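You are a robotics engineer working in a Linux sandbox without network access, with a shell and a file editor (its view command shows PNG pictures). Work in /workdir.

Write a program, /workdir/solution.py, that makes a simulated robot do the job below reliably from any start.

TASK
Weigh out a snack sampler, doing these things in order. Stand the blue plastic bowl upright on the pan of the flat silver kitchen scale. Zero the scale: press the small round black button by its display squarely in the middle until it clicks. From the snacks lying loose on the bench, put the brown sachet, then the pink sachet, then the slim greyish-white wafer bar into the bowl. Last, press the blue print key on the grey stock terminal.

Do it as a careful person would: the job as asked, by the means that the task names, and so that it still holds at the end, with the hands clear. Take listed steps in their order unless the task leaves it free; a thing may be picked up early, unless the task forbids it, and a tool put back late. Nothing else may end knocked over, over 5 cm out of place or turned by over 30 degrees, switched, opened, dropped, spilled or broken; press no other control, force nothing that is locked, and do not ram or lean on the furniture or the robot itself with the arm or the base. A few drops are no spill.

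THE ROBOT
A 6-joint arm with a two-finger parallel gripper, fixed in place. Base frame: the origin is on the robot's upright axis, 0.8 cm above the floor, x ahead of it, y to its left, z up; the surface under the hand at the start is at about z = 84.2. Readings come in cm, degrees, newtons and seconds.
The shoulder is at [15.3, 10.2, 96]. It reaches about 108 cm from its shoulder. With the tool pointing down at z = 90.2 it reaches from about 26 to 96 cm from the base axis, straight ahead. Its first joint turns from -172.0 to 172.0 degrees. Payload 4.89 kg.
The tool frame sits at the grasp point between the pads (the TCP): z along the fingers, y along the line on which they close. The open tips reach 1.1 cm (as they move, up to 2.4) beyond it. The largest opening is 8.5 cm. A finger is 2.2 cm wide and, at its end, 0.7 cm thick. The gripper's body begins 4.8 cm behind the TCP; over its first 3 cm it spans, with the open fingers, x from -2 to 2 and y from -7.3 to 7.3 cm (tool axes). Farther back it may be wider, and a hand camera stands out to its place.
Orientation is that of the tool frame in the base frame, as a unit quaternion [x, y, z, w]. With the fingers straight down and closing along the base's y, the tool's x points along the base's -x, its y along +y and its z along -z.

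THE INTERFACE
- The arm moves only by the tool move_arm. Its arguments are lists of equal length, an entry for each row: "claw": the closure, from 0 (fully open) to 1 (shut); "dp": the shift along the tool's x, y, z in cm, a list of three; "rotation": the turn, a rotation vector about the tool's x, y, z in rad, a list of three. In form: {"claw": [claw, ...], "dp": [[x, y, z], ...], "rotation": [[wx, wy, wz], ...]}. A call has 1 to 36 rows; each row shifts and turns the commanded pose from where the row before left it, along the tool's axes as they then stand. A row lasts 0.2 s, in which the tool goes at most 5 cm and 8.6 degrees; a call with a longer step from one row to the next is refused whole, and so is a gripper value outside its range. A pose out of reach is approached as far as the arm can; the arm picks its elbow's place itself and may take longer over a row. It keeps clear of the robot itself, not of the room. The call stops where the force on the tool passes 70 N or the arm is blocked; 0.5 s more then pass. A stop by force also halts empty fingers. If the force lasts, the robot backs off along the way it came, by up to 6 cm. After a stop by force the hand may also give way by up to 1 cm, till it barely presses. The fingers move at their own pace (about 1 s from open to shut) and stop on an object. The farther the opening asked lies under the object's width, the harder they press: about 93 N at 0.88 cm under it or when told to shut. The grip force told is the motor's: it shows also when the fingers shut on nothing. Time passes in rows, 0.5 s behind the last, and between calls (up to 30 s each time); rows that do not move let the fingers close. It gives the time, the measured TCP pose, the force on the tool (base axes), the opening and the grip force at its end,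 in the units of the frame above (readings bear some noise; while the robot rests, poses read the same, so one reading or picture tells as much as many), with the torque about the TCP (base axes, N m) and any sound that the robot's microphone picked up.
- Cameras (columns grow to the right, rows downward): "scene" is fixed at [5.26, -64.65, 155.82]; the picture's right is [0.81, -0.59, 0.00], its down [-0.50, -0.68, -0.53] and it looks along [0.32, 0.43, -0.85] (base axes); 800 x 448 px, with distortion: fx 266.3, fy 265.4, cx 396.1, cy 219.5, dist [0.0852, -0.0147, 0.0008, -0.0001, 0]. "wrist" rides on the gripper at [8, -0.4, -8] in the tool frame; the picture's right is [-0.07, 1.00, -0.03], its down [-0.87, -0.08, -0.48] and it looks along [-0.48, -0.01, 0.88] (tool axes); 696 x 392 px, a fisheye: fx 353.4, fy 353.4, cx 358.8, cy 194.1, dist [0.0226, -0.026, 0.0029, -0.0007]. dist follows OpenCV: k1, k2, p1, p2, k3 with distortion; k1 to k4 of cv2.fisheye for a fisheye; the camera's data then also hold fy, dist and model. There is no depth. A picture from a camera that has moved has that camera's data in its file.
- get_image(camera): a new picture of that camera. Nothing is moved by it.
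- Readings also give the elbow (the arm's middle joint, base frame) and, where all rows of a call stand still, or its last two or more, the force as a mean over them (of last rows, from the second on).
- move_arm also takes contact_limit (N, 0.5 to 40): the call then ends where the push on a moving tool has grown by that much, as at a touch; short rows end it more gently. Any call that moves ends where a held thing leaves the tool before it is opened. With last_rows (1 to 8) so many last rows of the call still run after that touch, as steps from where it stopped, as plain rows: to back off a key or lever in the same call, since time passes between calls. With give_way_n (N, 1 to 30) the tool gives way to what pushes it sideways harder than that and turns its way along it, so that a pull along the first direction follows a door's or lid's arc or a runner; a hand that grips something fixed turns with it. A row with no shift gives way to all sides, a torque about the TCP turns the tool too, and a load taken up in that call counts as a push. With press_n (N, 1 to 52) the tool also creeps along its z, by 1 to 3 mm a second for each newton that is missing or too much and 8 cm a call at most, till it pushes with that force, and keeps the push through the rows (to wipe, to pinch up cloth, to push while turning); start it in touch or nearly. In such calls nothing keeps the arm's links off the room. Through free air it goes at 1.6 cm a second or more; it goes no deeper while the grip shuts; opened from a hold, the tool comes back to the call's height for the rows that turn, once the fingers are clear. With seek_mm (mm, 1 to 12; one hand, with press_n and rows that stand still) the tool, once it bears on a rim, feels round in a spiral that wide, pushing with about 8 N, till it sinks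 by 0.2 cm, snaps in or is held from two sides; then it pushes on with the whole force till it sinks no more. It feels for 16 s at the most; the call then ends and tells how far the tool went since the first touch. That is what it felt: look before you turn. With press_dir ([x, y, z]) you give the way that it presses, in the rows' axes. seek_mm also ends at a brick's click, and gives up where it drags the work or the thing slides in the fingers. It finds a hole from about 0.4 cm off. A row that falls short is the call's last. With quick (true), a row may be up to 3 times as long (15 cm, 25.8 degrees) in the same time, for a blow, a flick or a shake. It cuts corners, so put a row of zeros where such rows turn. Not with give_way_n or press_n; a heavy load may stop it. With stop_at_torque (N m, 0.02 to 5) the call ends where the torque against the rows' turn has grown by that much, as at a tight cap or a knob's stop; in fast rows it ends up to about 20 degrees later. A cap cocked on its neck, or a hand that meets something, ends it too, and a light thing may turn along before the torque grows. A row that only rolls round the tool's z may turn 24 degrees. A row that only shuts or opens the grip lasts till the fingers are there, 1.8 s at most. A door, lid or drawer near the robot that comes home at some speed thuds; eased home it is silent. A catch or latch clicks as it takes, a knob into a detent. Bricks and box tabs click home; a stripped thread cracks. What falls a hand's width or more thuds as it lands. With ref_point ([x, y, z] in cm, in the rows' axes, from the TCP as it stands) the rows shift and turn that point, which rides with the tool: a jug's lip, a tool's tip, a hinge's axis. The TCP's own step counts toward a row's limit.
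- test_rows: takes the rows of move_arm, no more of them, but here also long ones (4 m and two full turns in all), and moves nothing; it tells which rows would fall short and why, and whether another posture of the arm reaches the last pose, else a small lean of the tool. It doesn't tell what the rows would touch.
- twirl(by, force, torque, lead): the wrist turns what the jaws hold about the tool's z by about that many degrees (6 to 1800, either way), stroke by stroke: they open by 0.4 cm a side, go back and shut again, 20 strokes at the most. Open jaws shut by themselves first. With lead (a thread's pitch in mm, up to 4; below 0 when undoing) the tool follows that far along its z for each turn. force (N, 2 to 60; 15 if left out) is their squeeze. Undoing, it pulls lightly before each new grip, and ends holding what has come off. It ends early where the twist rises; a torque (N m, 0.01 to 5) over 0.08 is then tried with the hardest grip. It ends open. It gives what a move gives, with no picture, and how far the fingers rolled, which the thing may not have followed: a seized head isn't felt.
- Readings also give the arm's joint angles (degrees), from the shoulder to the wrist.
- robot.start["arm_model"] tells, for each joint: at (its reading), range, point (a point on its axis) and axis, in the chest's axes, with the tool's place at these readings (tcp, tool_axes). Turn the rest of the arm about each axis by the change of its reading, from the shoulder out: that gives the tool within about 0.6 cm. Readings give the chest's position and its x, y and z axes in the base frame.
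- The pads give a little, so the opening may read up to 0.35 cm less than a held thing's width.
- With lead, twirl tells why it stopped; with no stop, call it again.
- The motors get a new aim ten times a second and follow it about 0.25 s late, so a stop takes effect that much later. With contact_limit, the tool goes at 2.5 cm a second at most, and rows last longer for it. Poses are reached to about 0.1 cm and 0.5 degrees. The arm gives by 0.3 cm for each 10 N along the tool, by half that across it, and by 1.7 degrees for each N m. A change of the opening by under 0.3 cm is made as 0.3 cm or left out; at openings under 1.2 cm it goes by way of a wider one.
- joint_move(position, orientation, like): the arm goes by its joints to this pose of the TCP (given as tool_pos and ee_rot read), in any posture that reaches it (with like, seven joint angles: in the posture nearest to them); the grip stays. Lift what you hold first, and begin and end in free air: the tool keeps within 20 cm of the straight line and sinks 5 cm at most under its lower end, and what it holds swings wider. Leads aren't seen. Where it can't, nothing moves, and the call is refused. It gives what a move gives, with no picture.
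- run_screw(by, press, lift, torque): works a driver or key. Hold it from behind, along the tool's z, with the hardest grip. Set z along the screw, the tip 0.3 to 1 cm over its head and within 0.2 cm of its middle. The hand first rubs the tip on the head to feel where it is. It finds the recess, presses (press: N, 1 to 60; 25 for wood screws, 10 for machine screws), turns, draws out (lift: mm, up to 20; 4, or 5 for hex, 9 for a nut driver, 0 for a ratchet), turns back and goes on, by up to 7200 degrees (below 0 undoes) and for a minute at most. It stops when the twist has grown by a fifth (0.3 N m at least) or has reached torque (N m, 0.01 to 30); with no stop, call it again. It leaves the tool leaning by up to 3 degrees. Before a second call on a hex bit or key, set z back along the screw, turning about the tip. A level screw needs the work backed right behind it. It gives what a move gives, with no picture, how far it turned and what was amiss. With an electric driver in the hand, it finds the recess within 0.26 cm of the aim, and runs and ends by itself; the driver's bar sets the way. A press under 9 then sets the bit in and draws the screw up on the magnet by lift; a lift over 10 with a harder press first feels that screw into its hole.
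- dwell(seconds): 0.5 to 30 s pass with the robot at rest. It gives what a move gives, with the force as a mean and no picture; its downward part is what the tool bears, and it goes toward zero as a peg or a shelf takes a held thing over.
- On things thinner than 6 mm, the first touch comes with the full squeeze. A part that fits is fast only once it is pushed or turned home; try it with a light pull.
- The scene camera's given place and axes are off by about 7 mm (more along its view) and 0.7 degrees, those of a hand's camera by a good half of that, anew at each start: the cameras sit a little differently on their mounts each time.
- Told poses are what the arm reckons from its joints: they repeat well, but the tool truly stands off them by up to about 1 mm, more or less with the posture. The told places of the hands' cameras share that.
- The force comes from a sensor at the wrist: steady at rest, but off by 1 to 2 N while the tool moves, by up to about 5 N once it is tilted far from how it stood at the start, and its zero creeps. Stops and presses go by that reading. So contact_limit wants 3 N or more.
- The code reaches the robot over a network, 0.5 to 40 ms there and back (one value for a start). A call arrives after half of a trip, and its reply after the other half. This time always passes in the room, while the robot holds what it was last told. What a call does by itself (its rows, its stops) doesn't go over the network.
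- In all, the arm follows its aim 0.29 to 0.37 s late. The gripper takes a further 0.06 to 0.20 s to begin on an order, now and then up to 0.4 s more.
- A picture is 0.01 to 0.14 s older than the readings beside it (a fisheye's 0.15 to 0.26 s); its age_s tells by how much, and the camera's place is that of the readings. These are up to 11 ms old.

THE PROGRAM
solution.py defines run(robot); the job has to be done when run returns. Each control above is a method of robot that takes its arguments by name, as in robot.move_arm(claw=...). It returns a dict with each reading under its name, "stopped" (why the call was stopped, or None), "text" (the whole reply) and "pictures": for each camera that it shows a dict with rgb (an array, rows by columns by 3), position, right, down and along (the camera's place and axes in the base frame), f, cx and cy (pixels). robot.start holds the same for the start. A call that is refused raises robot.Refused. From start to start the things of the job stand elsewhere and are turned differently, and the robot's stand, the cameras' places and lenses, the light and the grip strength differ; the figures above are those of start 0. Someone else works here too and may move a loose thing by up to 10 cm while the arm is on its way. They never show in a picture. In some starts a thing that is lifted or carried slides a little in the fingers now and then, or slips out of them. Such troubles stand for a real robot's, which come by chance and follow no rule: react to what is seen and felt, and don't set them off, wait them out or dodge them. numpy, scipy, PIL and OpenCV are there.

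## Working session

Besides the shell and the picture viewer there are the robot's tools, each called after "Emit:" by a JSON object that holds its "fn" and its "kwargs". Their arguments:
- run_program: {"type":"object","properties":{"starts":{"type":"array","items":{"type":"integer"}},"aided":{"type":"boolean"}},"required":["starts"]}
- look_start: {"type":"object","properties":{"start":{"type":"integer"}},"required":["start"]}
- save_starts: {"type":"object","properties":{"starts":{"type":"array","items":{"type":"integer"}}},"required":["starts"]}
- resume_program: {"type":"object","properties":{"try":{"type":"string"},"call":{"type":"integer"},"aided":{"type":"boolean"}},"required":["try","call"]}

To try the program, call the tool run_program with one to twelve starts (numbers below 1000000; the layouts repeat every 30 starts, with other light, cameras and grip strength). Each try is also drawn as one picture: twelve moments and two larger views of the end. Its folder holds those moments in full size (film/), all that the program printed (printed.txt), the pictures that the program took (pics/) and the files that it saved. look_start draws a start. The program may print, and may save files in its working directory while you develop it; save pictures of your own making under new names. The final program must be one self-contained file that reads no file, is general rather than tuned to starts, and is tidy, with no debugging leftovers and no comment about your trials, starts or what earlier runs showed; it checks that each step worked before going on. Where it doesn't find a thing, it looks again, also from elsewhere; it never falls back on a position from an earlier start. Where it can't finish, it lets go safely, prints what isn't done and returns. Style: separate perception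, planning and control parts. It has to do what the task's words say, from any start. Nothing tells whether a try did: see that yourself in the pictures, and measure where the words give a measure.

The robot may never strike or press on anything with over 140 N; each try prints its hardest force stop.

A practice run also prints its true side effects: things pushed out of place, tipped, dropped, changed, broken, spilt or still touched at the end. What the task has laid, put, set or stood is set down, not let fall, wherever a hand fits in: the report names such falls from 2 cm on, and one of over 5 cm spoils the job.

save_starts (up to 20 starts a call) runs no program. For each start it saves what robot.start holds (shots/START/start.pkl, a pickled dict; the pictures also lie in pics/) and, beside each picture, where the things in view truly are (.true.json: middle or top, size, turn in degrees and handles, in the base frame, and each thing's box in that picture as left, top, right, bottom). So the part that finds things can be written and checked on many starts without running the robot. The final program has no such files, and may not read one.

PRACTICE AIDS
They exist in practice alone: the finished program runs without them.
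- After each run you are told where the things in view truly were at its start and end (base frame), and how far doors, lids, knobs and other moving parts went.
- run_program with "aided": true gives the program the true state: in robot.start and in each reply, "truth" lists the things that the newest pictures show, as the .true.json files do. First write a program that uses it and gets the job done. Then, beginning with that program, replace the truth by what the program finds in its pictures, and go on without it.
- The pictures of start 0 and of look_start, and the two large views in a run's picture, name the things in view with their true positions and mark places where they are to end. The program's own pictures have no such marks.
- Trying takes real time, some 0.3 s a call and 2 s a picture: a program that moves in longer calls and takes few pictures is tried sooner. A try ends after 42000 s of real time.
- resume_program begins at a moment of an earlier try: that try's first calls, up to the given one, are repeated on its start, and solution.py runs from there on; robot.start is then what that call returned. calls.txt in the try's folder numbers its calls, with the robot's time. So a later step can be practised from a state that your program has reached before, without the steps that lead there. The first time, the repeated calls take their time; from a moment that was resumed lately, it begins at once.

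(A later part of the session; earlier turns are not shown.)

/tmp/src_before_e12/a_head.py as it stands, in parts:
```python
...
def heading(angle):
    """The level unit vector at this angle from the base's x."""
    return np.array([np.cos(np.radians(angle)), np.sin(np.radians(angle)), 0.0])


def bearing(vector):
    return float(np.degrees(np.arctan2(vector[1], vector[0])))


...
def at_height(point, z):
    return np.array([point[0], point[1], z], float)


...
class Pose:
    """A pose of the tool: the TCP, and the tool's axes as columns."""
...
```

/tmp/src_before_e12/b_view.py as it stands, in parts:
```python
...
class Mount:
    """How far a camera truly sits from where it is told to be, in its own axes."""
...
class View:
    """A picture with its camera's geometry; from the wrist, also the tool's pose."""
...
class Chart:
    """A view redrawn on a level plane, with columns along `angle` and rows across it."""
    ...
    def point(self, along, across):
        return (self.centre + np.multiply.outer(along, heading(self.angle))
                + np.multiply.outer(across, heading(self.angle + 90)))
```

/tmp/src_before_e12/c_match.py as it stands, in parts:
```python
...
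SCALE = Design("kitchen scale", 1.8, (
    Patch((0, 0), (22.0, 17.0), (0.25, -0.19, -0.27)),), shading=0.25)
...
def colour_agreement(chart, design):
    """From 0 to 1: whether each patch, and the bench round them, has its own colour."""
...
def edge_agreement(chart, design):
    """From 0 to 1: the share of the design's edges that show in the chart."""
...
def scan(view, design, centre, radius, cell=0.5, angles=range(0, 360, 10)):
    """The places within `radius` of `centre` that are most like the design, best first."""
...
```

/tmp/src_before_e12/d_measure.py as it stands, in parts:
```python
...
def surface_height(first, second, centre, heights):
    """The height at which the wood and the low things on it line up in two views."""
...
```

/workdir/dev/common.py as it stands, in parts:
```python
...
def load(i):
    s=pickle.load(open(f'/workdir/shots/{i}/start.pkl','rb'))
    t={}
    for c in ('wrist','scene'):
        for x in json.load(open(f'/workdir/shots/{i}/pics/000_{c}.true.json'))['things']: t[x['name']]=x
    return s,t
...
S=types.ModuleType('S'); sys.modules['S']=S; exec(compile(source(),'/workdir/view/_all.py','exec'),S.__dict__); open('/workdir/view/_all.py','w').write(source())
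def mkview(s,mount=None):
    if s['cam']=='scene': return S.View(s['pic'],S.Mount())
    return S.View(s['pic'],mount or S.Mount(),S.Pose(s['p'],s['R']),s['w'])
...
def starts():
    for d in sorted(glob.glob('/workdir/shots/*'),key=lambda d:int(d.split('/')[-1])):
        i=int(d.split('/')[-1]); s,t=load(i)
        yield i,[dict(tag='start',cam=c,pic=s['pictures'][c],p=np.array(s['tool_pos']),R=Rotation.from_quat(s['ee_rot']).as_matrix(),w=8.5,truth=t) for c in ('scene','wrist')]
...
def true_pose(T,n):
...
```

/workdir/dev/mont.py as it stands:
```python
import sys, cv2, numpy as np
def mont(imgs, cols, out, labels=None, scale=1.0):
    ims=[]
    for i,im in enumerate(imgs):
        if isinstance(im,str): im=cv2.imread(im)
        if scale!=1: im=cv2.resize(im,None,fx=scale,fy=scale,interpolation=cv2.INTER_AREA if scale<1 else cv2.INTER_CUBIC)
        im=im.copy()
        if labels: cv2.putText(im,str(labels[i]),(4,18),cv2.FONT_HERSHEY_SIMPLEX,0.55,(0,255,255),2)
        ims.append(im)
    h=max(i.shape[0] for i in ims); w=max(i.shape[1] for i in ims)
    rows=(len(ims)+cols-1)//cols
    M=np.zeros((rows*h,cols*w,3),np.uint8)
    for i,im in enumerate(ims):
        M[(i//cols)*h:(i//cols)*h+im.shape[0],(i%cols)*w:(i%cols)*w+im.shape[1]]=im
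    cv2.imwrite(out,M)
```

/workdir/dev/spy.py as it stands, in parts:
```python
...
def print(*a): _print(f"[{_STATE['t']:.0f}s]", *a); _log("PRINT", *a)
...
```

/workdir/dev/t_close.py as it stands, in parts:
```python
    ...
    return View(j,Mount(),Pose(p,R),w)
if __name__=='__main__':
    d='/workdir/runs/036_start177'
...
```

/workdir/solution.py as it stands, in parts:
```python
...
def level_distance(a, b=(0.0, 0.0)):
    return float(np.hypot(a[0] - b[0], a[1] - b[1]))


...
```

View /workdir/view/b.png

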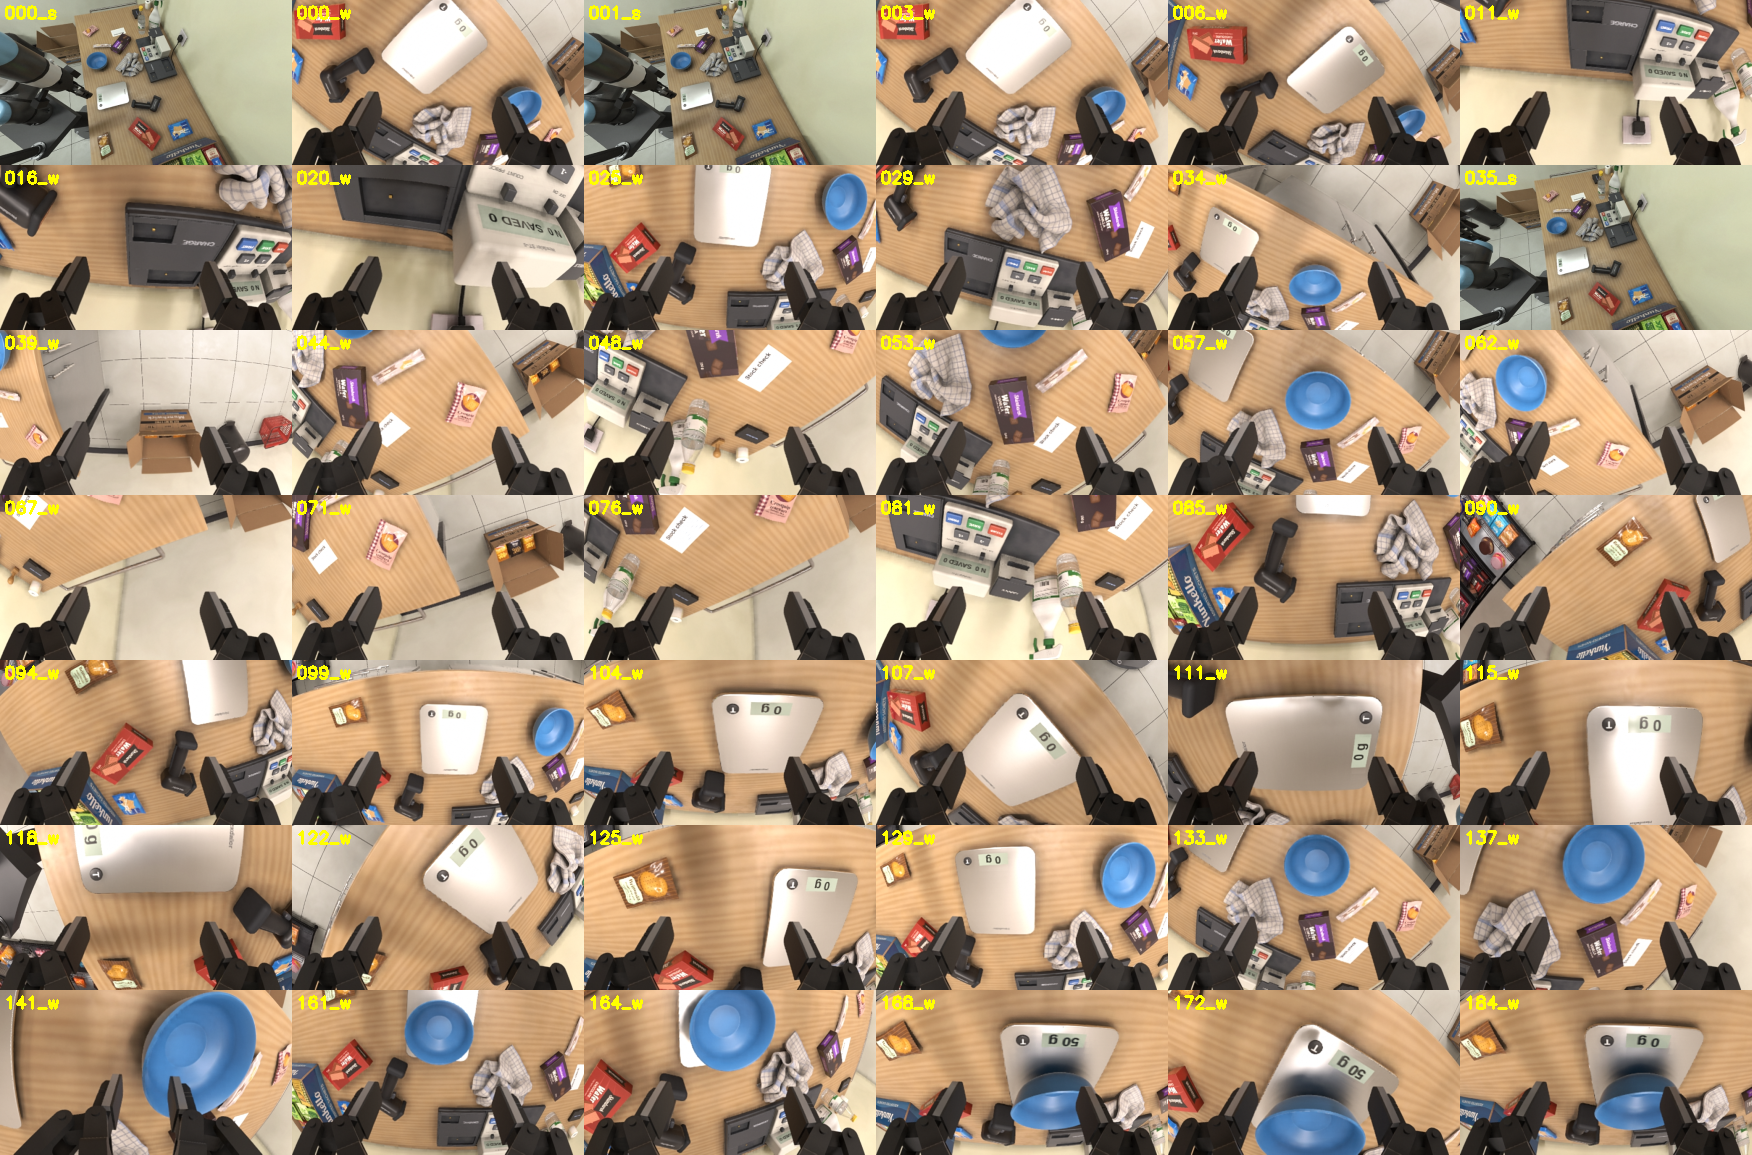

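```bash
cd /workdir && grep -n "^class \|^def \|^    def " solution.py | sed -n 1,200p | awk -F: '{printf "%s:%s; ", $1, $2}' | sed 's/  */ /g'; echo; sed -n '/^class Lookout/,/^class Job/p' solution.py
```

```text
23:def wrap(angle, period=360.0); 27:def heading(angle); 32:def bearing(vector); 36:def level_distance(a, b=(0.0, 0.0)); 40:def at_height(point, z); 44:def turn_about(axis, angle); 48:def tip_reach(opening); 54:class Pose; 59: def moved(self, shift); 62: def backed(self, distance); 66: def to_base(self, local); 69: def to_tool(self, point); 77:def shrunk(mask, cells); 81:class Mount; 84: def __init__(self, shift=(0.0, 0.0, 0.0), turn=(0.0, 0.0, 0.0)); 88:class View; 91: def __init__(self, picture, mount, tool=None, opening=FULL_OPENING); 102: def frame(self, mount=None); 108: def pixels(self, points, mount=None); 127: def slide_to(self, point, z); 132: def sample(self, points); 140: def _free_pixels(self, shape, opening); 156: def _tones(self, rgb); 173:class Chart; 176: def __init__(self, view, centre, half_size, cell, angle=0.0); 182: def point(self, along, across); 188:class Patch; 195: def cover(self, along, across, blur, margin=0.0); 207:class Design; 220: def body(self); 224: def half_size(self); 228: def features(self, tones); 235: def cover(self, patch, along, across, blur=0.1, margin=0.0); 239: def weight(self, along, across, blur=0.1); 244: def paint(self, along, across, blur); 254:class Sighting; 263: def spot(self, along, across=0.0); 306:def pattern_scores(chart, design, border, angles); 327:def colour_agreement(chart, design); 346:def edge_agreement(chart, design); 348: def slopes(features); 358:def scan(view, design, centre, radius, cell=0.5, angles=range(0, 360, 10)); 376:def likeliest(sightings); 380:def refine(rough, cell=0.12, stretch=0.04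); 391: def misfit(values); 406:class Ring; 413: def tilt(self); 416: def outward(self, angle); 422:def blueness(tones); 426:def darkness(tones); 430:def ring_edge(view, ring, span, quality); 442:def fit_ring(views, ring, spans, quality); 472:def find_button(view, near, radius); 483:def calibrate(sightings); 489: def misfit(values); 499:def triangulated(sighting, other); 501: def gap(z); 508:def surface_height(first, second, centre, heights); 510: def agreement(z); 528:class Scale; 533: def spot(self, place); 538: def pan(self); 541: def display_chart(self, view, cell); 546:def find_scale(view, near, radius); 552: def contrast(angle); 563:def reading_width(view, scale); 574:def bowl_crowds_button(view, scale); 580:def bare_wood(view, points); 586:def clutter(view, points); 592:def grip_window(view, design, shift=(0.0, 0.0, 0.0)); 600:def slide_in_grip(gripped, now, design); 605: def blurred(view, shift); 609: def likeness(shift); 624:def bowl_contents(view, rim); 629:def addition(before, after, radius); 656:class Snack; 667: def name(self); 671: def width(self); 675: def wide_opening(self); 678: def looks(self, gripped); 687: def holding_opening(self, earlier_grips); 701:def snack_with_tone(tone); 706:def attitude(yaw, lean=0.0, toward=0.0); 711:def lean_of(direction); 717:def coordinates(pose); 725:def poses_between(start, goal, step, turn); 735:def raised(pose, z); 742:def route(start, goal, floor); 747:def overview_poses(spot); 756:def display_pose(button, yaw); 761:def calibration_poses(button); 765: def look(yaw, distance, lean=0.0, toward=0.0, past=0.0); 775:def rim_grasp(rim, yaw, side); 782:def strip(start, end, width); 788:def bowl_sides(view, rim, yaw, bench); 790: def crowding(side); 798:def way_is_clear(view, rim, scale, bench); 808:def hand_meets_bowl(pose,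 opening, rim); 816:def crowding_beside(sighting, along, across); 824:def snack_grasps(snack, sighting, rim, blocked); 848:def hover_poses(grasp); 853:def drawing_pose(spot); 858:def laying_pose(snack, opening, offset, scale, rim); 865:def pressing_poses(spot, yaw); 882:class Setback(Exception); 886:def closure(opening); 890:class Arm; 893: def __init__(self, robot); 898: def _note(self, reply); 904: def _path(self, waypoints, step, turn=8.0); 910: def _rows(self, path); 917: def _follow(self, path, **options); 925: def first_reachable(self, poses, floor); 935: def move(self, *waypoints, step=4.5); 941: def travel(self, goal, floor, step=4.5); 944: def feel(self, goal, step=0.2); 948: def push_till_click(self, goal, force); 957: def grip(self, opening); 962: def pinch(self, opening); 973: def holds(self); 978: def look(self); 984: def look_from_room(self); 1002:class Lookout; 1005: def __init__(self, arm); 1010: def floor(self); 1013: def remember(self, view); 1019: def measure_bench(self); 1034: def overview(self, spot); 1039: def _hints(self, looks); 1050: def _resting(self, design, spot); 1053: def _wood_round(self, spot); 1058: def _shows_bench(self, spot); 1062: def _search_rank(self, spot); 1067: def _leads(self, looks, near); 1089: def candidates(self, looks, near=()); 1101: def find(self, looks, near=()); 1106: def find_close(self, rough, pose); 1123: def scale_near(self, button, radius); 1130: def find_scale(self); 1142: def _calibrate_on(self, button, first_view); 1156: def find_bowl(self, near=()); 1168:def rim_again(view, rim); 1176:class Job; 1179: def __init__(self, robot); 1189: def steps(self); 1197: def persist(self, name, step); 1208: def clear_hand(self); 1222: def carry(self, *waypoints, step=CARRY_STEP); 1231: def find_scale(self); 1236: def look_at_scale(self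); 1246: def bowl_stands(self); 1249: def stand_bowl(self); 1260: def move_bowl(self, view); 1287: def press(self, pose, force); 1297: def zero_scale(self); 1313: def look_into_bowl(self); 1326: def lies_in_bowl(self, snack, just_laid); 1341: def put_in_bowl(self, snack); 1348: def best_grasp(self, snack, sighting); 1359: def draw_nearer(self, spot); 1367: def take(self, snack); 1393: def check_grip(self, snack, gripped); 1407: def lay_in_bowl(self, snack, gripped, offset); 1424: def press_print(self); 1435:def run(robot); 
class Lookout:
    """Takes the wrist camera to where things may be, until it has seen them well."""

    def __init__(self, arm):
        self.arm, self.bench = arm, None
        self.wide_views = {}        # the latest views from afar, each with its scans by design

    @property
    def floor(self):
        return self.bench + TRAVEL_HEIGHT

    def remember(self, view):
        self.wide_views[view] = {}
        if len(self.wide_views) > VIEWS_KEPT:
            del self.wide_views[next(iter(self.wide_views))]
        return view

    def measure_bench(self):
        """The bench's height, roughly, from views a little to the side of each other."""
        self.arm.grip(FULL_OPENING)
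        self.remember(self.arm.look_from_room())
        start, first = self.arm.pose, self.remember(self.arm.look())
        heights = start.point[2] - np.arange(12.0, 65.0, 0.5)
        for side in (-90, 90, 0):
            self.arm.move(start.moved(10.0 * heading(bearing(start.point) + side)))
            height, agreement = surface_height(first, self.remember(self.arm.look()),
                                               start.point - 36.0 * UP, heights)
            if agreement > 0.2:
                self.bench = height
                return
        raise Setback("the bench wasn't seen")

    def overview(self, spot):
        self.arm.grip(FULL_OPENING)
        self.arm.travel(self.arm.first_reachable(overview_poses(spot), self.floor), self.floor)
        return self.remember(self.arm.look())

    def _hints(self, looks):
        """Where the wide views show something with one of these looks, likeliest first."""
        found = []
        for (view, scans), design in product(self.wide_views.items(), looks):
            if design not in scans:
                centre, radius = (view.tool.point, 45.0) if view.tool else ((0.0, 0.0), FARTHEST)
                scans[design] = scan(view, design, self._resting(design, centre), radius)
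            found += [sighting for sighting in scans[design] if sighting.score > FAINT
                      and NEAREST < level_distance(sighting.point) < FARTHEST]
        return [sighting.point for sighting in sorted(found, key=lambda s: -s.score)]

    def _resting(self, design, spot):
        return at_height(spot, self.bench + design.height)

    def _wood_round(self, spot):
        """For each of the wrist's wide views, where round the spot it shows wood, or anything."""
        square = strip(spot - (12.0, 0.0, 0.0), spot + (12.0, 0.0, 0.0), 24.0)
        return np.stack([bare_wood(view, square) for view in self.wide_views if view.tool], 1)

    def _shows_bench(self, spot):
        wood, seen = self._wood_round(spot).sum(1)
        return np.mean(wood > 0.7 * seen) > 0.25

    def _search_rank(self, spot):
        """Near spots come first, and such as no view shows whole."""
        _, seen = self._wood_round(spot).mean((2, 3))
        return level_distance(spot, self.arm.pose.point) + 20.0 * (seen.max() > 0.9)

    def _leads(self, looks, near):
        """Spots to look at: where the thing last was, where views hint at it, the whole bench."""
        grid = [np.array([x, y, self.bench]) for x, y in product(range(-90, 91, 20), repeat=2)
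                if NEAREST < np.hypot(x, y) < FARTHEST]
        visited, asked_room = [], False

        def unvisited(spots, apart):
            return [s for s in spots if all(level_distance(s, v) > apart for v in visited)]

        while len(visited) < VIEWS_KEPT:
            spots = unvisited(near, 6.0) or unvisited(self._hints(looks[:2]), 8.0)
            if not spots and not asked_room:
                self.remember(self.arm.look_from_room())
                asked_room = True
                continue
            spots = spots or sorted(filter(self._shows_bench, unvisited(grid, 11.0)),
                                    key=self._search_rank)
            if not spots:
                return
            visited.append(spots[0])
            yield spots[0]

    def candidates(self, looks, near=()):
        """Good sightings, from above, of a thing that has one of these looks."""
        for spot in self._leads(looks, near):
            try:
                view = self.overview(self._resting(looks[0], spot))
            except Setback:
                continue
            sighting = likeliest(scan(view, design, self._resting(design, spot), 14.0, cell=0.35)[0]
                                 for design in looks)
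            if sighting.score > SURE:
                yield refine(sighting, cell=0.25, stretch=0.2)

    def find(self, looks, near=()):
        for sighting in self.candidates(looks, near):
            return sighting
        raise Setback(f"the {looks[0].name} wasn't found")

    def find_close(self, rough, pose):
        """The sighting checked and refined from a pose just over it.

        A faint likeness confirms its place; only a convincing one overrules it."""
        self.arm.travel(pose, self.floor)
        view = self.arm.look()
        spots = [rough.view.slide_to(rough.point, rough.point[2] + rise)
                 for rise in ((0.0,) if rough.design.on_wood else (-1.2, 0.0, 1.2))]
        sighting = likeliest(scan(view, rough.design, spot, 4.0, cell=0.3)[0] for spot in spots)
        unmoved = (min(level_distance(sighting.point, spot) for spot in spots) < 1.6
                   and abs(wrap(sighting.angle - rough.angle)) < 15.0)
        if sighting.score < (FAINT if unmoved else SURE):
            raise Setback(f"the {rough.design.name} isn't where it was seen")
        if rough.design.on_wood:
            return refine(sighting)
        return triangulated(refine(sighting, stretch=0.2), rough)

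    def scale_near(self, button, radius):
        """The scale if its button is near this point, else None, and the view of it."""
        pose = self.arm.first_reachable([display_pose(button, bearing(button))], self.floor)
        self.arm.travel(pose, self.floor)
        view = self.arm.look()
        return find_scale(view, button, radius), view

    def find_scale(self):
        """The scale, known by its button; the button also serves to calibrate the camera."""
        for body in self.candidates([SCALE]):
            corners = [body.spot(*(sign * BUTTON_ON_SCALE)) for sign in (1, -1)]
            for corner in sorted(corners, key=level_distance):
                scale, view = self.scale_near(corner, 5.0)
                if scale:
                    button = self._calibrate_on(scale.button, view)
                    self.bench = button[2] - TARE_BUTTON.height
                    return Scale(button, (find_scale(view, button, 2.0) or scale).angle)
        raise Setback("the kitchen scale wasn't found")

    def _calibrate_on(self, button, first_view):
        sightings = [(first_view, button)]
        for pose in calibration_poses(button):
            self.arm.move(pose)
            view = self.arm.look()
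            point = find_button(view, button, 5.0)
            if point is not None:
                sightings.append((view, point))
        mount, button, miss = calibrate(sightings)
        if len(sightings) < 5 or miss > 5.0:
            raise Setback("the views of the scale's button don't agree")
        self.arm.mount.shift, self.arm.mount.turn = mount.shift, mount.turn
        return button

    def find_bowl(self, near=()):
        """The bowl's rim, measured in two views, and the view from straight above."""
        rough = self.find([BOWL], near)
        view, outward = rough.view, bearing(rough.point)
        self.arm.move(Pose(rough.point, attitude(outward, 25.0, outward + 90)).backed(18.0))
        start = Ring(rough.point, BOWL.body.size[0] / 2, UP)
        rim, share = fit_ring([view, self.arm.look()], start, (3.0, 1.5, 0.8, 0.6), blueness)
        if share < 0.5 or abs(rim.radius / start.radius - 1) > 0.15 or rim.tilt > 35.0:
            raise Setback("the bowl's rim wasn't made out")
        return (replace(rim, normal=UP) if rim.tilt < 6.0 else rim), view


def rim_again(view, rim):
    """The rim of the standing bowl, measured anew in one view."""
    found, share = fit_ring([view], rim, (2.5, 1.0, 0.6), blueness)
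    if share < 0.35 or abs(found.radius - rim.radius) > 1.0:
        raise Setback("the bowl isn't where it stood")
    return replace(found, radius=rim.radius)


class Job:
```

```bash
cd /workdir && sed -n 153,378p solution.py && sed -n 988,1001p solution.py; ls dev
```

```text
                cv2.fillConvexPoly(free, cv2.convexHull(outline), 0)
        return free

    def _tones(self, rgb):
        """Log brightness, red over green and green over blue, against the bench's wood.

        Measured so, a thing's colour hardly depends on the light or on the camera."""
        red, green, blue = np.moveaxis(np.log(np.asarray(rgb, np.float32) + 10.0), -1, 0)
        tones = np.stack([(red + green + blue) / 3, red - green, green - blue], -1)
        warm = tones[(self.free > 0) & (tones[..., 0] > 3.9) & (tones[..., 1] > 0.05)
                     & (tones[..., 1] < 0.6) & (tones[..., 2] > 0.18)]
        if len(warm) < 1000:
            return tones - np.float32([np.median(tones[..., 0]), 0.27, 0.35])
        wood = np.median(warm, 0)
        for _ in range(3):
            apart = np.linalg.norm(warm[:, 1:] - wood[1:], axis=1)
            wood = np.median(warm[apart <= np.median(apart)], 0)
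        return tones - wood


class Chart:
    """A view redrawn on a level plane, with columns along `angle` and rows across it."""

    def __init__(self, view, centre, half_size, cell, angle=0.0):
        self.centre, self.cell, self.angle = np.asarray(centre, float), cell, angle
        self.half = np.round(np.broadcast_to(half_size, 2) / cell).astype(int)
        self.along, self.across = np.meshgrid(*(np.arange(-n, n + 1) * cell for n in self.half))
        self.tone, self.seen = view.sample(self.point(self.along, self.across))

    def point(self, along, across):
        return (self.centre + np.multiply.outer(along, heading(self.angle))
                + np.multiply.outer(across, heading(self.angle + 90)))


@dataclass(frozen=True)
class Patch:
    """A box or an ellipse of one tone on a thing's top, along and across the thing."""
    middle: tuple
    size: tuple
    tone: tuple
    rounded: bool = False

    def cover(self, along, across, blur, margin=0.0):
        """1 inside the patch and 0 outside, with an edge as wide as `blur`."""
        x, y = along - self.middle[0], across - self.middle[1]
        a, b = self.size[0] / 2 + margin, self.size[1] / 2 + margin
        if self.rounded:
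            outside = (np.hypot(x / a, y / b) - 1) * min(a, b)
        else:
            outside = np.maximum(np.abs(x) - a, np.abs(y) - b)
        return np.clip(0.5 - outside / blur, 0, 1).astype(np.float32)


@dataclass(frozen=True)
class Design:
    """How a thing looks from above: its body, then the patches printed on it."""
    name: str
    height: float               # of its outline, over what it lies on
    patches: tuple
    margin: float = 1.5         # how much of the ground round it belongs to its look
    shading: float = 0.5        # how much brightness counts beside colour
    hollow: float = 0.0         # within this radius it may hold anything
    on_wood: bool = True        # whether the ground has to be the bare bench
    trust: float = 1.0          # lower for a plain look, which other things come close to
    waist: float = 0.0          # the share by which a grip has left its middle narrower

    @property
    def body(self):
        return self.patches[0]

    @property
    def half_size(self):
        """How far its look reaches from its reference point, along and across."""
        return np.abs(self.body.middle) + np.divide(self.body.size, 2) + self.margin

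    def features(self, tones):
        """Tones with the extremes cut off, so that a gaudy neighbour can't outweigh it."""
        palette = np.float32([(0, 0, 0)] + [patch.tone for patch in self.patches])
        slack = np.float32([0.25, 0.06, 0.06])
        kept = np.clip(tones, palette.min(0) - slack, palette.max(0) + slack)
        return kept * np.float32([self.shading, 1, 1])

    def cover(self, patch, along, across, blur=0.1, margin=0.0):
        narrowing = 1 - self.waist * np.exp(-(along / 3.2) ** 2)
        return patch.cover(along, across / narrowing, blur, margin)

    def weight(self, along, across, blur=0.1):
        """1 at the places that belong to its look, 0 elsewhere."""
        return (self.cover(self.body, along, across, blur, self.margin)
                * (np.hypot(along, across) >= self.hollow))

    def paint(self, along, across, blur):
        """The features to be expected at these places on the thing."""
        tones = np.zeros(along.shape + (3,), np.float32)
        for patch in self.patches:
            cover = self.cover(patch, along, across, blur)[..., None]
            tones += cover * (np.float32(patch.tone) - tones)
        return self.features(tones)


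@dataclass(frozen=True)
class Sighting:
    """Where a design fits a view, and how well: 1 is a perfect likeness."""
    design: Design
    view: View
    point: np.ndarray
    angle: float
    score: float
    zoom: float = 1.0

    def spot(self, along, across=0.0):
        return self.point + self.zoom * (along * heading(self.angle)
                                         + across * heading(self.angle + 90))


BISCUIT = (-0.07, 0.12, 0.23)
BROWN_SACHET = Design("brown sachet", 1.0, (
    Patch((0, 0), (12.3, 6.8), (-0.5, 0.09, -0.04)),
    Patch((-2.75, 0), (4.4, 5.0), (0.25, -0.27, -0.17)),
    Patch((2.4, 0), (4.8, 4.8), BISCUIT, True)), shading=0.8)
PINK_SACHET = Design("pink sachet", 1.0, (
    Patch((0, 0), (12.3, 7.6), (0.17, 0.03, -0.26)),
    Patch((0, 3.0), (12.3, 1.6), (-0.03, 0.09, -0.34)),
    Patch((1.8, -0.8), (5.2, 5.2), (-0.45, 0.28, -0.45), True),
    Patch((1.9, -0.9), (4.2, 4.4), BISCUIT, True)))
WAFER_BAR = Design("wafer bar", 1.1, (
    Patch((0, 0), (14.8, 2.8), (0.22, -0.12, -0.28)),
    Patch((-2.2, 0.65), (6.8, 1.1), (-0.05, -0.02, -0.22)),
    Patch((2.9, -0.3), (3.2, 1.6), (0.12, -0.02, 0.02), True)))
PRINT_KEY = Design("print key", 4.65, (
    Patch((4.8, 0), (15.0, 4.8), (0.2, -0.18, -0.24)),
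    Patch((0, 0), (3.6, 2.6), (-0.2, -0.45, -0.63)),
    Patch((4.8, 0), (3.6, 2.6), (-0.1, -0.65, 0.06)),
    Patch((9.6, 0), (3.6, 2.6), (-0.2, 0.6, -0.25))), margin=0.0)
BOWL = Design("blue bowl", 6.1, (
    Patch((0, 0), (14.8, 14.8), (-0.3, -1.0, -0.8), True),), shading=0.1, hollow=5.0, on_wood=False)
SCALE = Design("kitchen scale", 1.8, (
    Patch((0, 0), (22.0, 17.0), (0.25, -0.19, -0.27)),), shading=0.25)
TARE_BUTTON = Design("tare button", 1.97, (
    Patch((0, 0), (3.6, 3.6), (0.25, -0.19, -0.27), True),
    Patch((0, 0), (1.8, 1.8), (-0.7, -0.19, -0.27), True),
    Patch((0, 0), (0.8, 0.8), (-0.05, -0.19, -0.27), True)), margin=0.0, shading=0.4)
SACHET_LABEL = Patch((2.5, 0), (4.2, 4.9), (0.25, -0.22, -0.3))
BAR_LABEL = Patch((0.3, -0.55), (11.0, 0.9), (0.25, -0.22, -0.3))
DISPLAY = Patch((0, 0), (5.8, 2.4), (0.2, -0.26, -0.22))

BUTTON_RADIUS = 0.9
BUTTON_ON_SCALE = np.array([-8.6, -5.5])    # along and across, from the middle of the scale
DISPLAY_ON_SCALE = np.array([-8.6, -0.2])
PAN_ON_SCALE = np.array([1.8, 0.0])
FAINT, LIKELY, SURE = 0.22, 0.3, 0.45       # scores: worth a look, confirming, convincing


def pattern_scores(chart, design, border, angles):
    """For each inner cell of the chart, the design's best agreement and its angle."""
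    layers = cv2.split(design.features(chart.tone))
    energy, seen = sum(layer ** 2 for layer in layers), chart.seen.astype(np.float32)
    x, y = np.meshgrid(*[np.arange(-border, border + 1) * chart.cell] * 2)
    scores = []
    for angle in angles:
        cos, sin = heading(angle)[:2]
        places = (x * cos + y * sin, y * cos - x * sin, 1.5 * chart.cell)
        model, weight = design.paint(*places), design.weight(*places)
        weight /= weight.sum()
        spread, shared = cv2.matchTemplate(energy, weight, cv2.TM_CCORR), 0.0
        for layer, expected in zip(layers, cv2.split(model)):
            expected = expected - (expected * weight).sum()
            shared += cv2.matchTemplate(layer, expected * weight, cv2.TM_CCORR)
            spread += (expected ** 2 * weight).sum()
            spread -= cv2.matchTemplate(layer, weight, cv2.TM_CCORR) ** 2
        scores.append(2 * shared / spread * cv2.matchTemplate(seen, weight, cv2.TM_CCORR) ** 2)
    return np.max(scores, 0), np.asarray(angles, float)[np.argmax(scores, 0)]


def colour_agreement(chart, design):
    """From 0 to 1: whether each patch, and the bench round them, has its own colour."""
    left = chart.seen & (design.weight(chart.along, chart.across) > 0.5)
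    regions = []
    for patch in reversed(design.patches):
        regions.append((left & (design.cover(patch, chart.along, chart.across) > 0.5), patch.tone))
        left = left & ~regions[-1][0]
    if design.margin and design.on_wood:
        regions.append((left, (0.0, 0.0, 0.0)))
    if min(region.sum() for region, _ in regions) < 5:
        return 0.0
    expected = np.array([tone for _, tone in regions])
    error = np.array([np.median(chart.tone[region], 0) for region, _ in regions]) - expected
    error -= error.mean(0) * (0.7, 0.5, 0.5)
    leeway = 0.13 + 0.3 * np.linalg.norm(expected[:, 1:], axis=1, keepdims=True)
    error = np.hstack([error[:, :1] * design.shading / 0.3, error[:, 1:] / leeway])
    return float(np.exp(-0.5 * (error ** 2).sum(1).mean()))


def edge_agreement(chart, design):
    """From 0 to 1: the share of the design's edges that show in the chart."""
    def slopes(features):
        return np.concatenate(np.gradient(cv2.GaussianBlur(features, (0, 0), 1.5), axis=(0, 1)), -1)

    expected = slopes(design.paint(chart.along, chart.across, chart.cell))
    strength = (expected ** 2).sum(-1)
    edges = (strength > 0.05 * strength.max()) & chart.seen
    shown = (slopes(design.features(chart.tone)) * expected).sum(-1)[edges] / strength[edges]
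    return float(np.clip(shown / 0.4, 0, 1).mean()) if edges.any() else 0.0


def scan(view, design, centre, radius, cell=0.5, angles=range(0, 360, 10)):
    """The places within `radius` of `centre` that are most like the design, best first."""
    border = int(np.ceil(np.hypot(*design.half_size) / cell)) + 1
    chart = Chart(view, centre, radius + border * cell, cell)
    scores, turns = pattern_scores(chart, design, border, [0] if design.body.rounded else angles)
    places = chart.point(chart.along, chart.across)[border:-border, border:-border]
    scores[np.linalg.norm(places - centre, axis=-1) > radius] = -1.0
    found = []
    while not found or (len(found) < 6 and scores.max() > 0.2):
        best = np.unravel_index(np.argmax(scores), scores.shape)
        aligned = Chart(view, places[best], design.half_size, 0.25, turns[best])
        likeness = (np.sqrt(max(scores[best], 0.0)) * colour_agreement(aligned, design)
                    * edge_agreement(aligned, design) * design.trust)
        found.append(Sighting(design, view, places[best], float(turns[best]), float(likeness)))
        scores[np.linalg.norm(places - places[best], axis=-1) < 5.0] = -1.0
    return sorted(found, key=lambda sighting: -sighting.score)


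def likeliest(sightings):
    return max(sightings, key=lambda sighting: sighting.score)

# ======================================================================================
# The job
# ======================================================================================

ATTEMPTS = 8
VIEWS_KEPT = 30
NEAREST, FARTHEST = 32.0, 103.0     # from the robot's axis, where things are looked for
TRAVEL_HEIGHT = 16.0        # of the TCP over the bench
CARRY_STEP = 3.0
RIM_OPENING = 3.6           # of the fingers, to pass over the bowl's wall
OFF_MIDDLE = 2.0            # how far the bowl may stand from the middle of the pan
ZERO_WIDTH = 3.4            # "0 g" is narrower than this, any other weight here wider


common.py
cross.py
digest.sh
drop.py
e1.py
e10.py
e11.py
e12.py
e13.py
e14.py
e15.py
e2.py
e3.py
e4.py
e5.py
e6.py
e7.py
e8.py
e9.py
ed.py
far.py
kick.py
lib0.py
mont.py
nohint.py
probe.py
probe2.py
probe205.py
probe3.py
show.py
spy.py
t_214.py
t_added2.py
t_added3.py
t_back.py
t_bar.py
t_bowl.py
t_cal.py
t_close.py
t_creep.py
t_disp.py
t_end.py
t_final.py
t_gain.py
t_grid.py
t_held.py
t_held2.py
t_hv.py
t_lens.py
t_like.py
t_mast.py
t_match.py
t_match2.py
t_over.py
t_scalehint.py
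t_shift.py
t_slide.py
t_sweep.py
t_tare.py
t_var.py
t_waist.py
watch.py
```

```bash
cd /workdir/dev && cat common.py | head -70; cat t_scalehint.py; cat ../runs/056_start237/pics/020_wrist.json | head -c 900
```

```text
import json,pickle,numpy as np
def load(i):
    s=pickle.load(open(f'/workdir/shots/{i}/start.pkl','rb'))
    t={}
    for c in ('wrist','scene'):
        for x in json.load(open(f'/workdir/shots/{i}/pics/000_{c}.true.json'))['things']: t[x['name']]=x
    return s,t
import glob,sys,types,cv2
from scipy.spatial.transform import Rotation
from mont import mont
np.set_printoptions(precision=2,suppress=True,linewidth=200)
def source(): return ''.join(open(f).read() for f in sorted(glob.glob('/workdir/src/*.py')))
S=types.ModuleType('S'); sys.modules['S']=S; exec(compile(source(),'/workdir/view/_all.py','exec'),S.__dict__); open('/workdir/view/_all.py','w').write(source())
def mkview(s,mount=None):
    if s['cam']=='scene': return S.View(s['pic'],S.Mount())
    return S.View(s['pic'],mount or S.Mount(),S.Pose(s['p'],s['R']),s['w'])
def runs(pat='007_*'):
    for d in sorted(glob.glob('/workdir/runs/'+pat)):
        try: yield d.split('start')[-1],pickle.load(open(d+'/shots.pkl','rb'))
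        except FileNotFoundError: pass
def starts():
    for d in sorted(glob.glob('/workdir/shots/*'),key=lambda d:int(d.split('/')[-1])):
        i=int(d.split('/')[-1]); s,t=load(i)
        yield i,[dict(tag='start',cam=c,pic=s['pictures'][c],p=np.array(s['tool_pos']),R=Rotation.from_quat(s['ee_rot']).as_matrix(),w=8.5,truth=t) for c in ('scene','wrist')]
def tone2bgr(t):
    t=t+np.float32([4.85,0.27,0.35]); g=t[...,0]-(t[...,1]-t[...,2])/3
    return np.clip(np.exp(np.stack([g-t[...,2],g,g+t[...,1]],-1))-10,0,255).astype(np.uint8)
def true_pose(T,n):
    z0=T['kitchen scale pan']['top'][2]-1.8
    if n=='scale':
        t=T['kitchen scale pan']; a=t['yaw']+90; return np.array(t['top'])-1.81*S.heading(a),a
    if n=='key': return np.array(T['print key']['centre'])+[0,0,.35],T['kitchen scale pan']['yaw']+180
    if n=='bowl': return np.array(T['plastic bowl']['centre'])+[0,0,3.05],0
    t=T[dict(brown='cocoa biscuit sachet',pink='sugar cracker sachet',bar='coconut wafer bar')[n]]
    if 'yaw' in t: return np.array(t['centre']),t['yaw']+90
    c=np.array(t['corners']); e=[c[1]-c[0]+c[2]-c[3],c[2]-c[1]+c[3]-c[0]]
    return np.array(t['centre']),S.bearing(max(e,key=np.linalg.norm))
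from common import *
from dataclasses import replace
D={'now':S.SCALE}
D['dull']=replace(S.SCALE,patches=(S.Patch((0,0),(22,17),(0.0,-0.17,-0.24)),))
D['flat']=replace(S.SCALE,patches=(S.Patch((0,0),(22,17),(0.15,-0.19,-0.27)),),shading=0.1)
D['mild']=replace(S.SCALE,patches=(S.Patch((0,0),(22,17),(0.15,-0.15,-0.22)),),shading=0.15)
R={n:[] for n in D}
for pat in ('025_*','026_*','027_*'):
  for i,sh in runs(pat):
    log=open(glob.glob(f'/workdir/runs/{pat[:3]}_start{i}/log.txt')[0]).read()
    z=float(log.split('surface_height (')[1].split(',')[0]); pan=np.array([float(x) for x in log.split(' pan[')[-1].split(']')[0].split()])
    vs=[mkview(s) for s in sh[:3]]
    for n,d in D.items():
        f=[]
        for v in vs:
            c,r=(v.tool.point,45.) if v.tool else ((0,0),103)
            f+=[s for s in S.scan(v,d,S.at_height(c,z+1.8),r,angles=range(0,180,10)) if 32<S.level_distance(s.point)<103]
        t=max([s.score for s in f if S.level_distance(s.point,pan)<9]+[0]); o=max([s.score for s in f if S.level_distance(s.point,pan)>14]+[0])
        R[n].append(f'{t*100:.0f}/{o*100:.0f}')
for n in D: print(n,*R[n])
{"position": [76.3, -48.45, 103.8], "right": [0.5234, 0.8513, -0.039], "down": [0.568, -0.3144, 0.7607], "along": [0.6352, -0.4202, -0.6481], "f": 384.8, "cx": 343.7, "cy": 184.2, "fy": 384.8, "dist": [-0.0225, -0.0094, 0.0028, -0.0012], "model": "fisheye", "age_s": 0.251}
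```

Emit:
{"fn": "save_starts", "kwargs": {"starts": [237]}}

```text
shots/237: start.pkl, pics/000_scene.true.json, pics/000_wrist.true.json
```

```bash
cd /workdir/dev && cat > t_237.py <<'E'
from common import *
s,T=load(237)
R0=Rotation.from_quat(s['ee_rot']).as_matrix(); p0=np.array(s['tool_pos']); w=s['pictures']['wrist']
C0=np.array([w['right'],w['down'],w['along']]).T; rel=R0.T@C0; off=R0.T@(np.array(w['position'])-p0)
def view(f):
    pic=json.load(open(f[:-3]+'json')); pic['rgb']=cv2.imread(f)[...,::-1].copy()
    if 'scene' in f: return S.View(pic,S.Mount())
    C=np.array([pic['right'],pic['down'],pic['along']]).T; R=Rotation.from_matrix(C@rel.T).as_matrix()
    return S.View(pic,S.Mount(),S.Pose(np.array(pic['position'])-R@off,R),8.5)
fs=sorted(glob.glob('/workdir/runs/056_start237/pics/*.png'))
V={f.split('/')[-1][:5]:view(f) for f in fs[:27]}
if __name__=='__main__':
    h,a=S.surface_height(V['003_w'],V['006_w'],p0-36*S.UP,p0[2]-np.arange(12,65,.5)); print('bench',h,a,'true',T['kitchen scale pan']['top'][2]-1.8)
    c,ang=true_pose(T,'scale'); print(c,ang)
    for k,v in V.items():
        cen,r=(v.tool.point,45.) if v.tool else ((0,0),103)
        f=S.scan(v,S.SCALE,S.at_height(cen,h+1.8),r)
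        ch=S.Chart(v,c,S.SCALE.half_size,0.25,ang)
        body=(np.abs(ch.along)<10)&(np.abs(ch.across)<7.5)&ch.seen
        print(k,v.tool.point if v.tool else '',[(x.point[:2].round(),round(x.score,2)) for x in f[:2]],'| seen %.2f col %.2f edge %.2f'%(ch.seen.mean(),S.colour_agreement(ch,S.SCALE),S.edge_agreement(ch,S.SCALE)),np.median(ch.tone[body],0) if body.any() else '')
E
python t_237.py 2>&1 | sed 's/array//g'
```

```text
bench 85.68 0.8769100308418274 true 84.2
[ 41.2  -35.84  86.  ] -44.0
000_s  [(([ 78., -55.]), 0.73), (([ 42., -36.]), 0.69)] | seen 1.00 col 0.87 edge 0.56 [ 0.55 -0.17 -0.24]
000_w [ 35.57 -34.31 113.68] [(([ 41., -36.]), 0.58), (([ 68., -33.]), 0.37)] | seen 0.96 col 0.98 edge 0.90 [ 0.48 -0.23 -0.3 ]
001_s  [(([ 78., -55.]), 0.72), (([ 42., -36.]), 0.68)] | seen 1.00 col 0.87 edge 0.56 [ 0.55 -0.17 -0.24]
003_w [ 35.57 -34.31 113.68] [(([ 41., -36.]), 0.59), (([ 68., -33.]), 0.37)] | seen 0.96 col 0.98 edge 0.90 [ 0.45 -0.23 -0.3 ]
006_w [ 28.63 -41.54 113.71] [(([ 40., -37.]), 0.57), (([ 28., -11.]), 0.33)] | seen 0.99 col 0.95 edge 0.88 [ 0.2  -0.15 -0.21]
011_w [ 66.05 -46.49 110.41] [(([ 78., -55.]), 0.64), (([ 90., -36.]), 0.17)] | seen 0.00 col 0.00 edge 0.00 
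016_w [ 62.97 -50.16  98.83] [(([ 75., -56.]), 0.36), (([ 91., -72.]), 0.13)] | seen 0.00 col 0.00 edge 0.00 
020_w [ 84.65 -53.53  98.74] [(([ 98., -42.]), 0.05)] | seen 0.00 col 0.00 edge 0.00 
025_w [ 38.77 -33.27 114.41] [(([ 42., -37.]), 0.43), (([ 75., -57.]), 0.29)] | seen 0.89 col 0.98 edge 0.89 [ 0.47 -0.23 -0.3 ]
029_w [ 64.42 -31.78 114.41] [(([ 68., -32.]), 0.21), (([83., -9.]), 0.18)] | seen 0.02 col 0.00 edge 0.02 
034_w [ 30.16  -6.18 114.36] [(([ 36., -35.]), 0.14), (([ 61., -11.]), 0.12)] | seen 0.67 col 0.97 edge 0.83 [ 0.19 -0.14 -0.21]
035_s  [(([ 78., -55.]), 0.74), (([ 41., -36.]), 0.64)] | seen 1.00 col 0.82 edge 0.56 [ 0.63 -0.16 -0.25]
039_w [ 27.51  27.5  114.35] [(([44., 17.]), 0.17), (([62., 57.]), 0.09)] | seen 0.00 col 0.00 edge 0.00 
044_w [ 66.49   9.37 114.55] [(([109.,  21.]), 0.23), (([ 72., -30.]), 0.2)] | seen 0.00 col 0.00 edge 0.00 
048_w [ 78.06  -8.7  111.94] [(([ 90., -35.]), 0.22), (([89., -9.]), 0.1)] | seen 0.00 col 0.00 edge 0.00 
053_w [ 66.56  -9.47 114.5 ] [(([ 76., -51.]), 0.44), (([ 68., -30.]), 0.21)] | seen 0.03 col 0.66 edge 0.05 
057_w [ 46.58  -9.3  114.59] [(([ 42., -36.]), 0.35), (([50., 10.]), 0.21)] | seen 0.86 col 0.96 edge 0.76 [ 0.05 -0.13 -0.2 ]
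062_w [ 46.5    9.34 114.52] [(([ 67., -31.]), 0.25), (([50., 19.]), 0.16)] | seen 0.18 col 0.97 edge 0.56 [ 0.1  -0.13 -0.2 ]
067_w [ 76.24  25.35 110.36] [(([107.,  31.]), 0.09), (([97., 39.]), 0.09)] | seen 0.00 col 0.00 edge 0.00 
071_w [ 66.75  28.54 114.52] [(([69., 35.]), 0.16), (([64., 37.]), 0.15)] | seen 0.00 col 0.00 edge 0.00 
076_w [ 77.98   8.64 111.89] [(([ 94., -31.]), 0.14), (([89., 46.]), 0.12)] | seen 0.00 col 0.00 edge 0.00 
081_w [ 76.25 -25.39 110.38] [(([ 78., -55.]), 0.44), (([ 90., -35.]), 0.21)] | seen 0.00 col 0.00 edge 0.00 
085_w [ 47.52 -47.47 114.42] [(([ 68., -32.]), 0.25), (([ 73., -33.]), 0.24)] | seen 0.26 col 0.95 edge 0.89 [ 0.53 -0.23 -0.3 ]
090_w [  9.32 -46.62 114.5 ] [(([ 40., -38.]), 0.26), (([ 19., -89.]), 0.2)] | seen 0.77 col 0.96 edge 0.94 [ 0.15 -0.14 -0.21]
094_w [ 28.2  -47.   114.55] [(([ 41., -40.]), 0.26), (([ 68., -34.]), 0.25)] | seen 0.71 col 0.97 edge 0.93 [ 0.28 -0.15 -0.24]
099_w [ 27.45 -27.57 114.49] [(([ 40., -35.]), 0.6), (([ 36., -32.]), 0.26)] | seen 1.00 col 0.98 edge 0.86 [ 0.39 -0.23 -0.27]
104_w [ 27.67 -30.3   98.77] [(([ 38., -35.]), 0.24), (([ 55., -66.]), 0.1)] | seen 0.86 col 0.98 edge 0.92 [ 0.24 -0.14 -0.23]
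```

```bash
cd /workdir && sed -n 742,774p solution.py && sed -n 472,482p solution.py && sed -n 546,562p solution.py && cd dev && cat > t_scale2.py <<'E'
from common import *
from dataclasses import replace
from multiprocessing import Pool
D={'now':S.SCALE}
D['sh.4']=replace(S.SCALE,shading=0.4)
def one(a):
    i,sh=a
    T=sh[0]['truth']
    if 'kitchen scale pan' not in T: return None
    c,ang=true_pose(T,'scale'); out=[]
    for s in sh:
        v=mkview(s); cen,r=(v.tool.point,45.) if v.tool else ((0,0),103)
        for x in S.scan(v,S.SCALE,S.at_height(cen,c[2]),r,angles=range(0,180,10)):
            if not 32<S.level_distance(x.point)<103 or x.score<0.22: continue
            ch=S.Chart(v,x.point,(10,7.5),0.5,x.angle)
            out.append((i,s['cam'],S.level_distance(x.point,c)<7,x.score,float(np.median(ch.tone[ch.seen][:,0]))))
    return out
if __name__=='__main__':
    cv2.setNumThreads(1)
    R=[r for o in map(one,starts()) if o for r in o]
    for cam in ('scene','wrist'):
        t=np.array([r[3:] for r in R if r[2] and r[1]==cam]); f=np.array([r[3:] for r in R if not r[2] and r[1]==cam and r[3]>0.4])
        print(cam,len(t),'true score',np.percentile(t[:,0],[0,10,50]),'bright',np.percentile(t[:,1],[0,5,50,100]))
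        print('  false>0.4',len(f),sorted(map(tuple,f.round(2).tolist()),reverse=True)[:40])
E
timeout 550 python t_scale2.py
```

```text
def route(start, goal, floor):
    """Waypoints to the goal that cross the bench no lower than `floor`."""
    return [raised(pose, floor) for pose in (start, goal) if pose.point[2] < floor - 0.3] + [goal]


def overview_poses(spot):
    """Poses from which the wrist camera sees the bench round a spot, best first."""
    outward = bearing(spot)
    least = np.clip(1.5 * (level_distance(spot) - 78.0), 0.0, 25.0)
    leans = ((least, 0), (least + 10, 0), (least + 20, 0), (20, -90), (20, 90))
    poses = [Pose(spot, attitude(outward, lean, outward + toward)) for lean, toward in leans]
    return [Pose(pose.to_base((3.5, 0.0, -27.0)), pose.axes) for pose in poses]


def display_pose(button, yaw):
    """A slanting look at the button and the display, which keeps the glare off them."""
    return Pose(button, attitude(yaw, 20.0, yaw)).backed(12.0)


def calibration_poses(button):
    """Looks at the button from many sides; the looks past it show how far off the lens is."""
    outward = bearing(button)

    def look(yaw, distance, lean=0.0, toward=0.0, past=0.0):
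        return Pose(button + past * heading(outward + toward),
                    attitude(outward + yaw, lean, outward + toward)).backed(distance)

    return [look(45, 12.0, lean=20, toward=-45), look(90, 10.0, past=8.0),
            look(0, 10.0, lean=15, toward=180), look(-90, 10.0, past=8.0),
            look(-45, 12.0, lean=20, toward=45), look(0, 12.0, toward=-90, past=9.0),
            look(0, 22.0, toward=90, past=12.0)]


def find_button(view, near, radius):
    """The middle of the tare button within `radius` of a point at its height, or None."""
    for rough in scan(view, TARE_BUTTON, near, radius, cell=0.15):
        if rough.score > LIKELY:
            start = Ring(rough.point, BUTTON_RADIUS, UP)
            ring, share = fit_ring([view], start, (0.45, 0.35), darkness)
            if share > 0.65 and abs(ring.radius / start.radius - 1) < 0.25:
                return ring.centre
    return None


def find_scale(view, near, radius):
    """The scale, from its button near a point and the greenish display beside it, or None."""
    button = find_button(view, near, radius)
    if button is None:
        return None

    def contrast(angle):
        chart = Scale(button, angle).display_chart(view, 0.15)
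        green = chart.tone[..., 2] - chart.tone[..., 1]
        inside = DISPLAY.cover(chart.along, chart.across, 0.1) > 0.5
        sides = [green[~inside & (chart.across * side > 0)].mean() for side in (-1, 1)]
        return (green[inside].mean() - np.mean(sides) - 0.25 * np.ptp(sides)) * chart.seen.mean()

    scores = gaussian_filter1d([contrast(angle) for angle in range(360)], 2.0, mode="wrap")
    return Scale(button, wrap(float(np.argmax(scores)))) if scores.max() > 0.04 else None


scene 53 true score [0.26 0.28 0.72] bright [-0.2  -0.12  0.09  0.89]
  false>0.4 8 [(0.65, -0.53), (0.63, -0.53), (0.61, -0.59), (0.57, -0.53), (0.56, -0.49), (0.56, -0.57), (0.55, -0.6), (0.51, -0.64)]
wrist 38 true score [0.23 0.25 0.3 ] bright [0.01 0.1  0.19 0.74]
  false>0.4 4 [(0.47, -0.57), (0.45, 0.09), (0.43, 0.09), (0.42, 0.53)]
```

```bash
cd /workdir/dev && cat > t_scale3.py <<'E'
from common import *
import os
rows=[]
seen=set()
for d in sorted(glob.glob('/workdir/runs/0[2-5]*_start*')):
    i=d.split('start')[-1]; f=d+'/pics/011_wrist.png'
    if i in seen or not os.path.exists(f) or not os.path.exists(d+'/pics/001_scene.png'): continue
    seen.add(i)
    pic=json.load(open(f[:-3]+'json')); pic['rgb']=cv2.imread(f)[...,::-1].copy()
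    v=S.View(pic,S.Mount()); p=np.array(pic['position']); out=S.heading(S.bearing(p))
    x=S.scan(v,S.SCALE,p+4.5*out-35*S.UP,14.,cell=0.5,angles=range(0,180,10))[0]
    ch=S.Chart(v,x.point,(11,8.5),0.5,x.angle)
    rows.append((round(float(np.median(ch.tone[ch.seen][:,0])),2),round(x.score,2),round(float(ch.seen.mean()),2),i))
print(len(rows)); print('darkest',sorted(rows)[:14]); print('lowest score',sorted(rows,key=lambda r:r[1])[:14])
E
timeout 550 python t_scale3.py
```

```text
136
darkest [(-0.6, 0.02, 0.53, '237'), (-0.55, 0.06, 0.87, '227'), (-0.53, 0.03, 1.0, '167'), (-0.5, 0.03, 0.98, '131'), (-0.42, 0.04, 0.99, '202'), (-0.16, 0.02, 0.8, '147'), (0.12, 0.67, 1.0, '180'), (0.13, 0.42, 0.99, '214'), (0.14, 0.6, 1.0, '194'), (0.18, 0.78, 1.0, '161'), (0.19, 0.85, 1.0, '220'), (0.2, 0.61, 1.0, '198'), (0.2, 0.68, 1.0, '162'), (0.2, 0.84, 1.0, '201')]
lowest score [(-0.16, 0.02, 0.8, '147'), (-0.6, 0.02, 0.53, '237'), (-0.5, 0.03, 0.98, '131'), (-0.53, 0.03, 1.0, '167'), (-0.42, 0.04, 0.99, '202'), (-0.55, 0.06, 0.87, '227'), (0.13, 0.42, 0.99, '214'), (0.32, 0.55, 0.98, '205'), (0.39, 0.56, 1.0, '187'), (0.3, 0.58, 1.0, '115'), (0.14, 0.6, 1.0, '194'), (0.27, 0.61, 1.0, '125'), (0.2, 0.61, 1.0, '198'), (0.44, 0.62, 1.0, '149')]
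```

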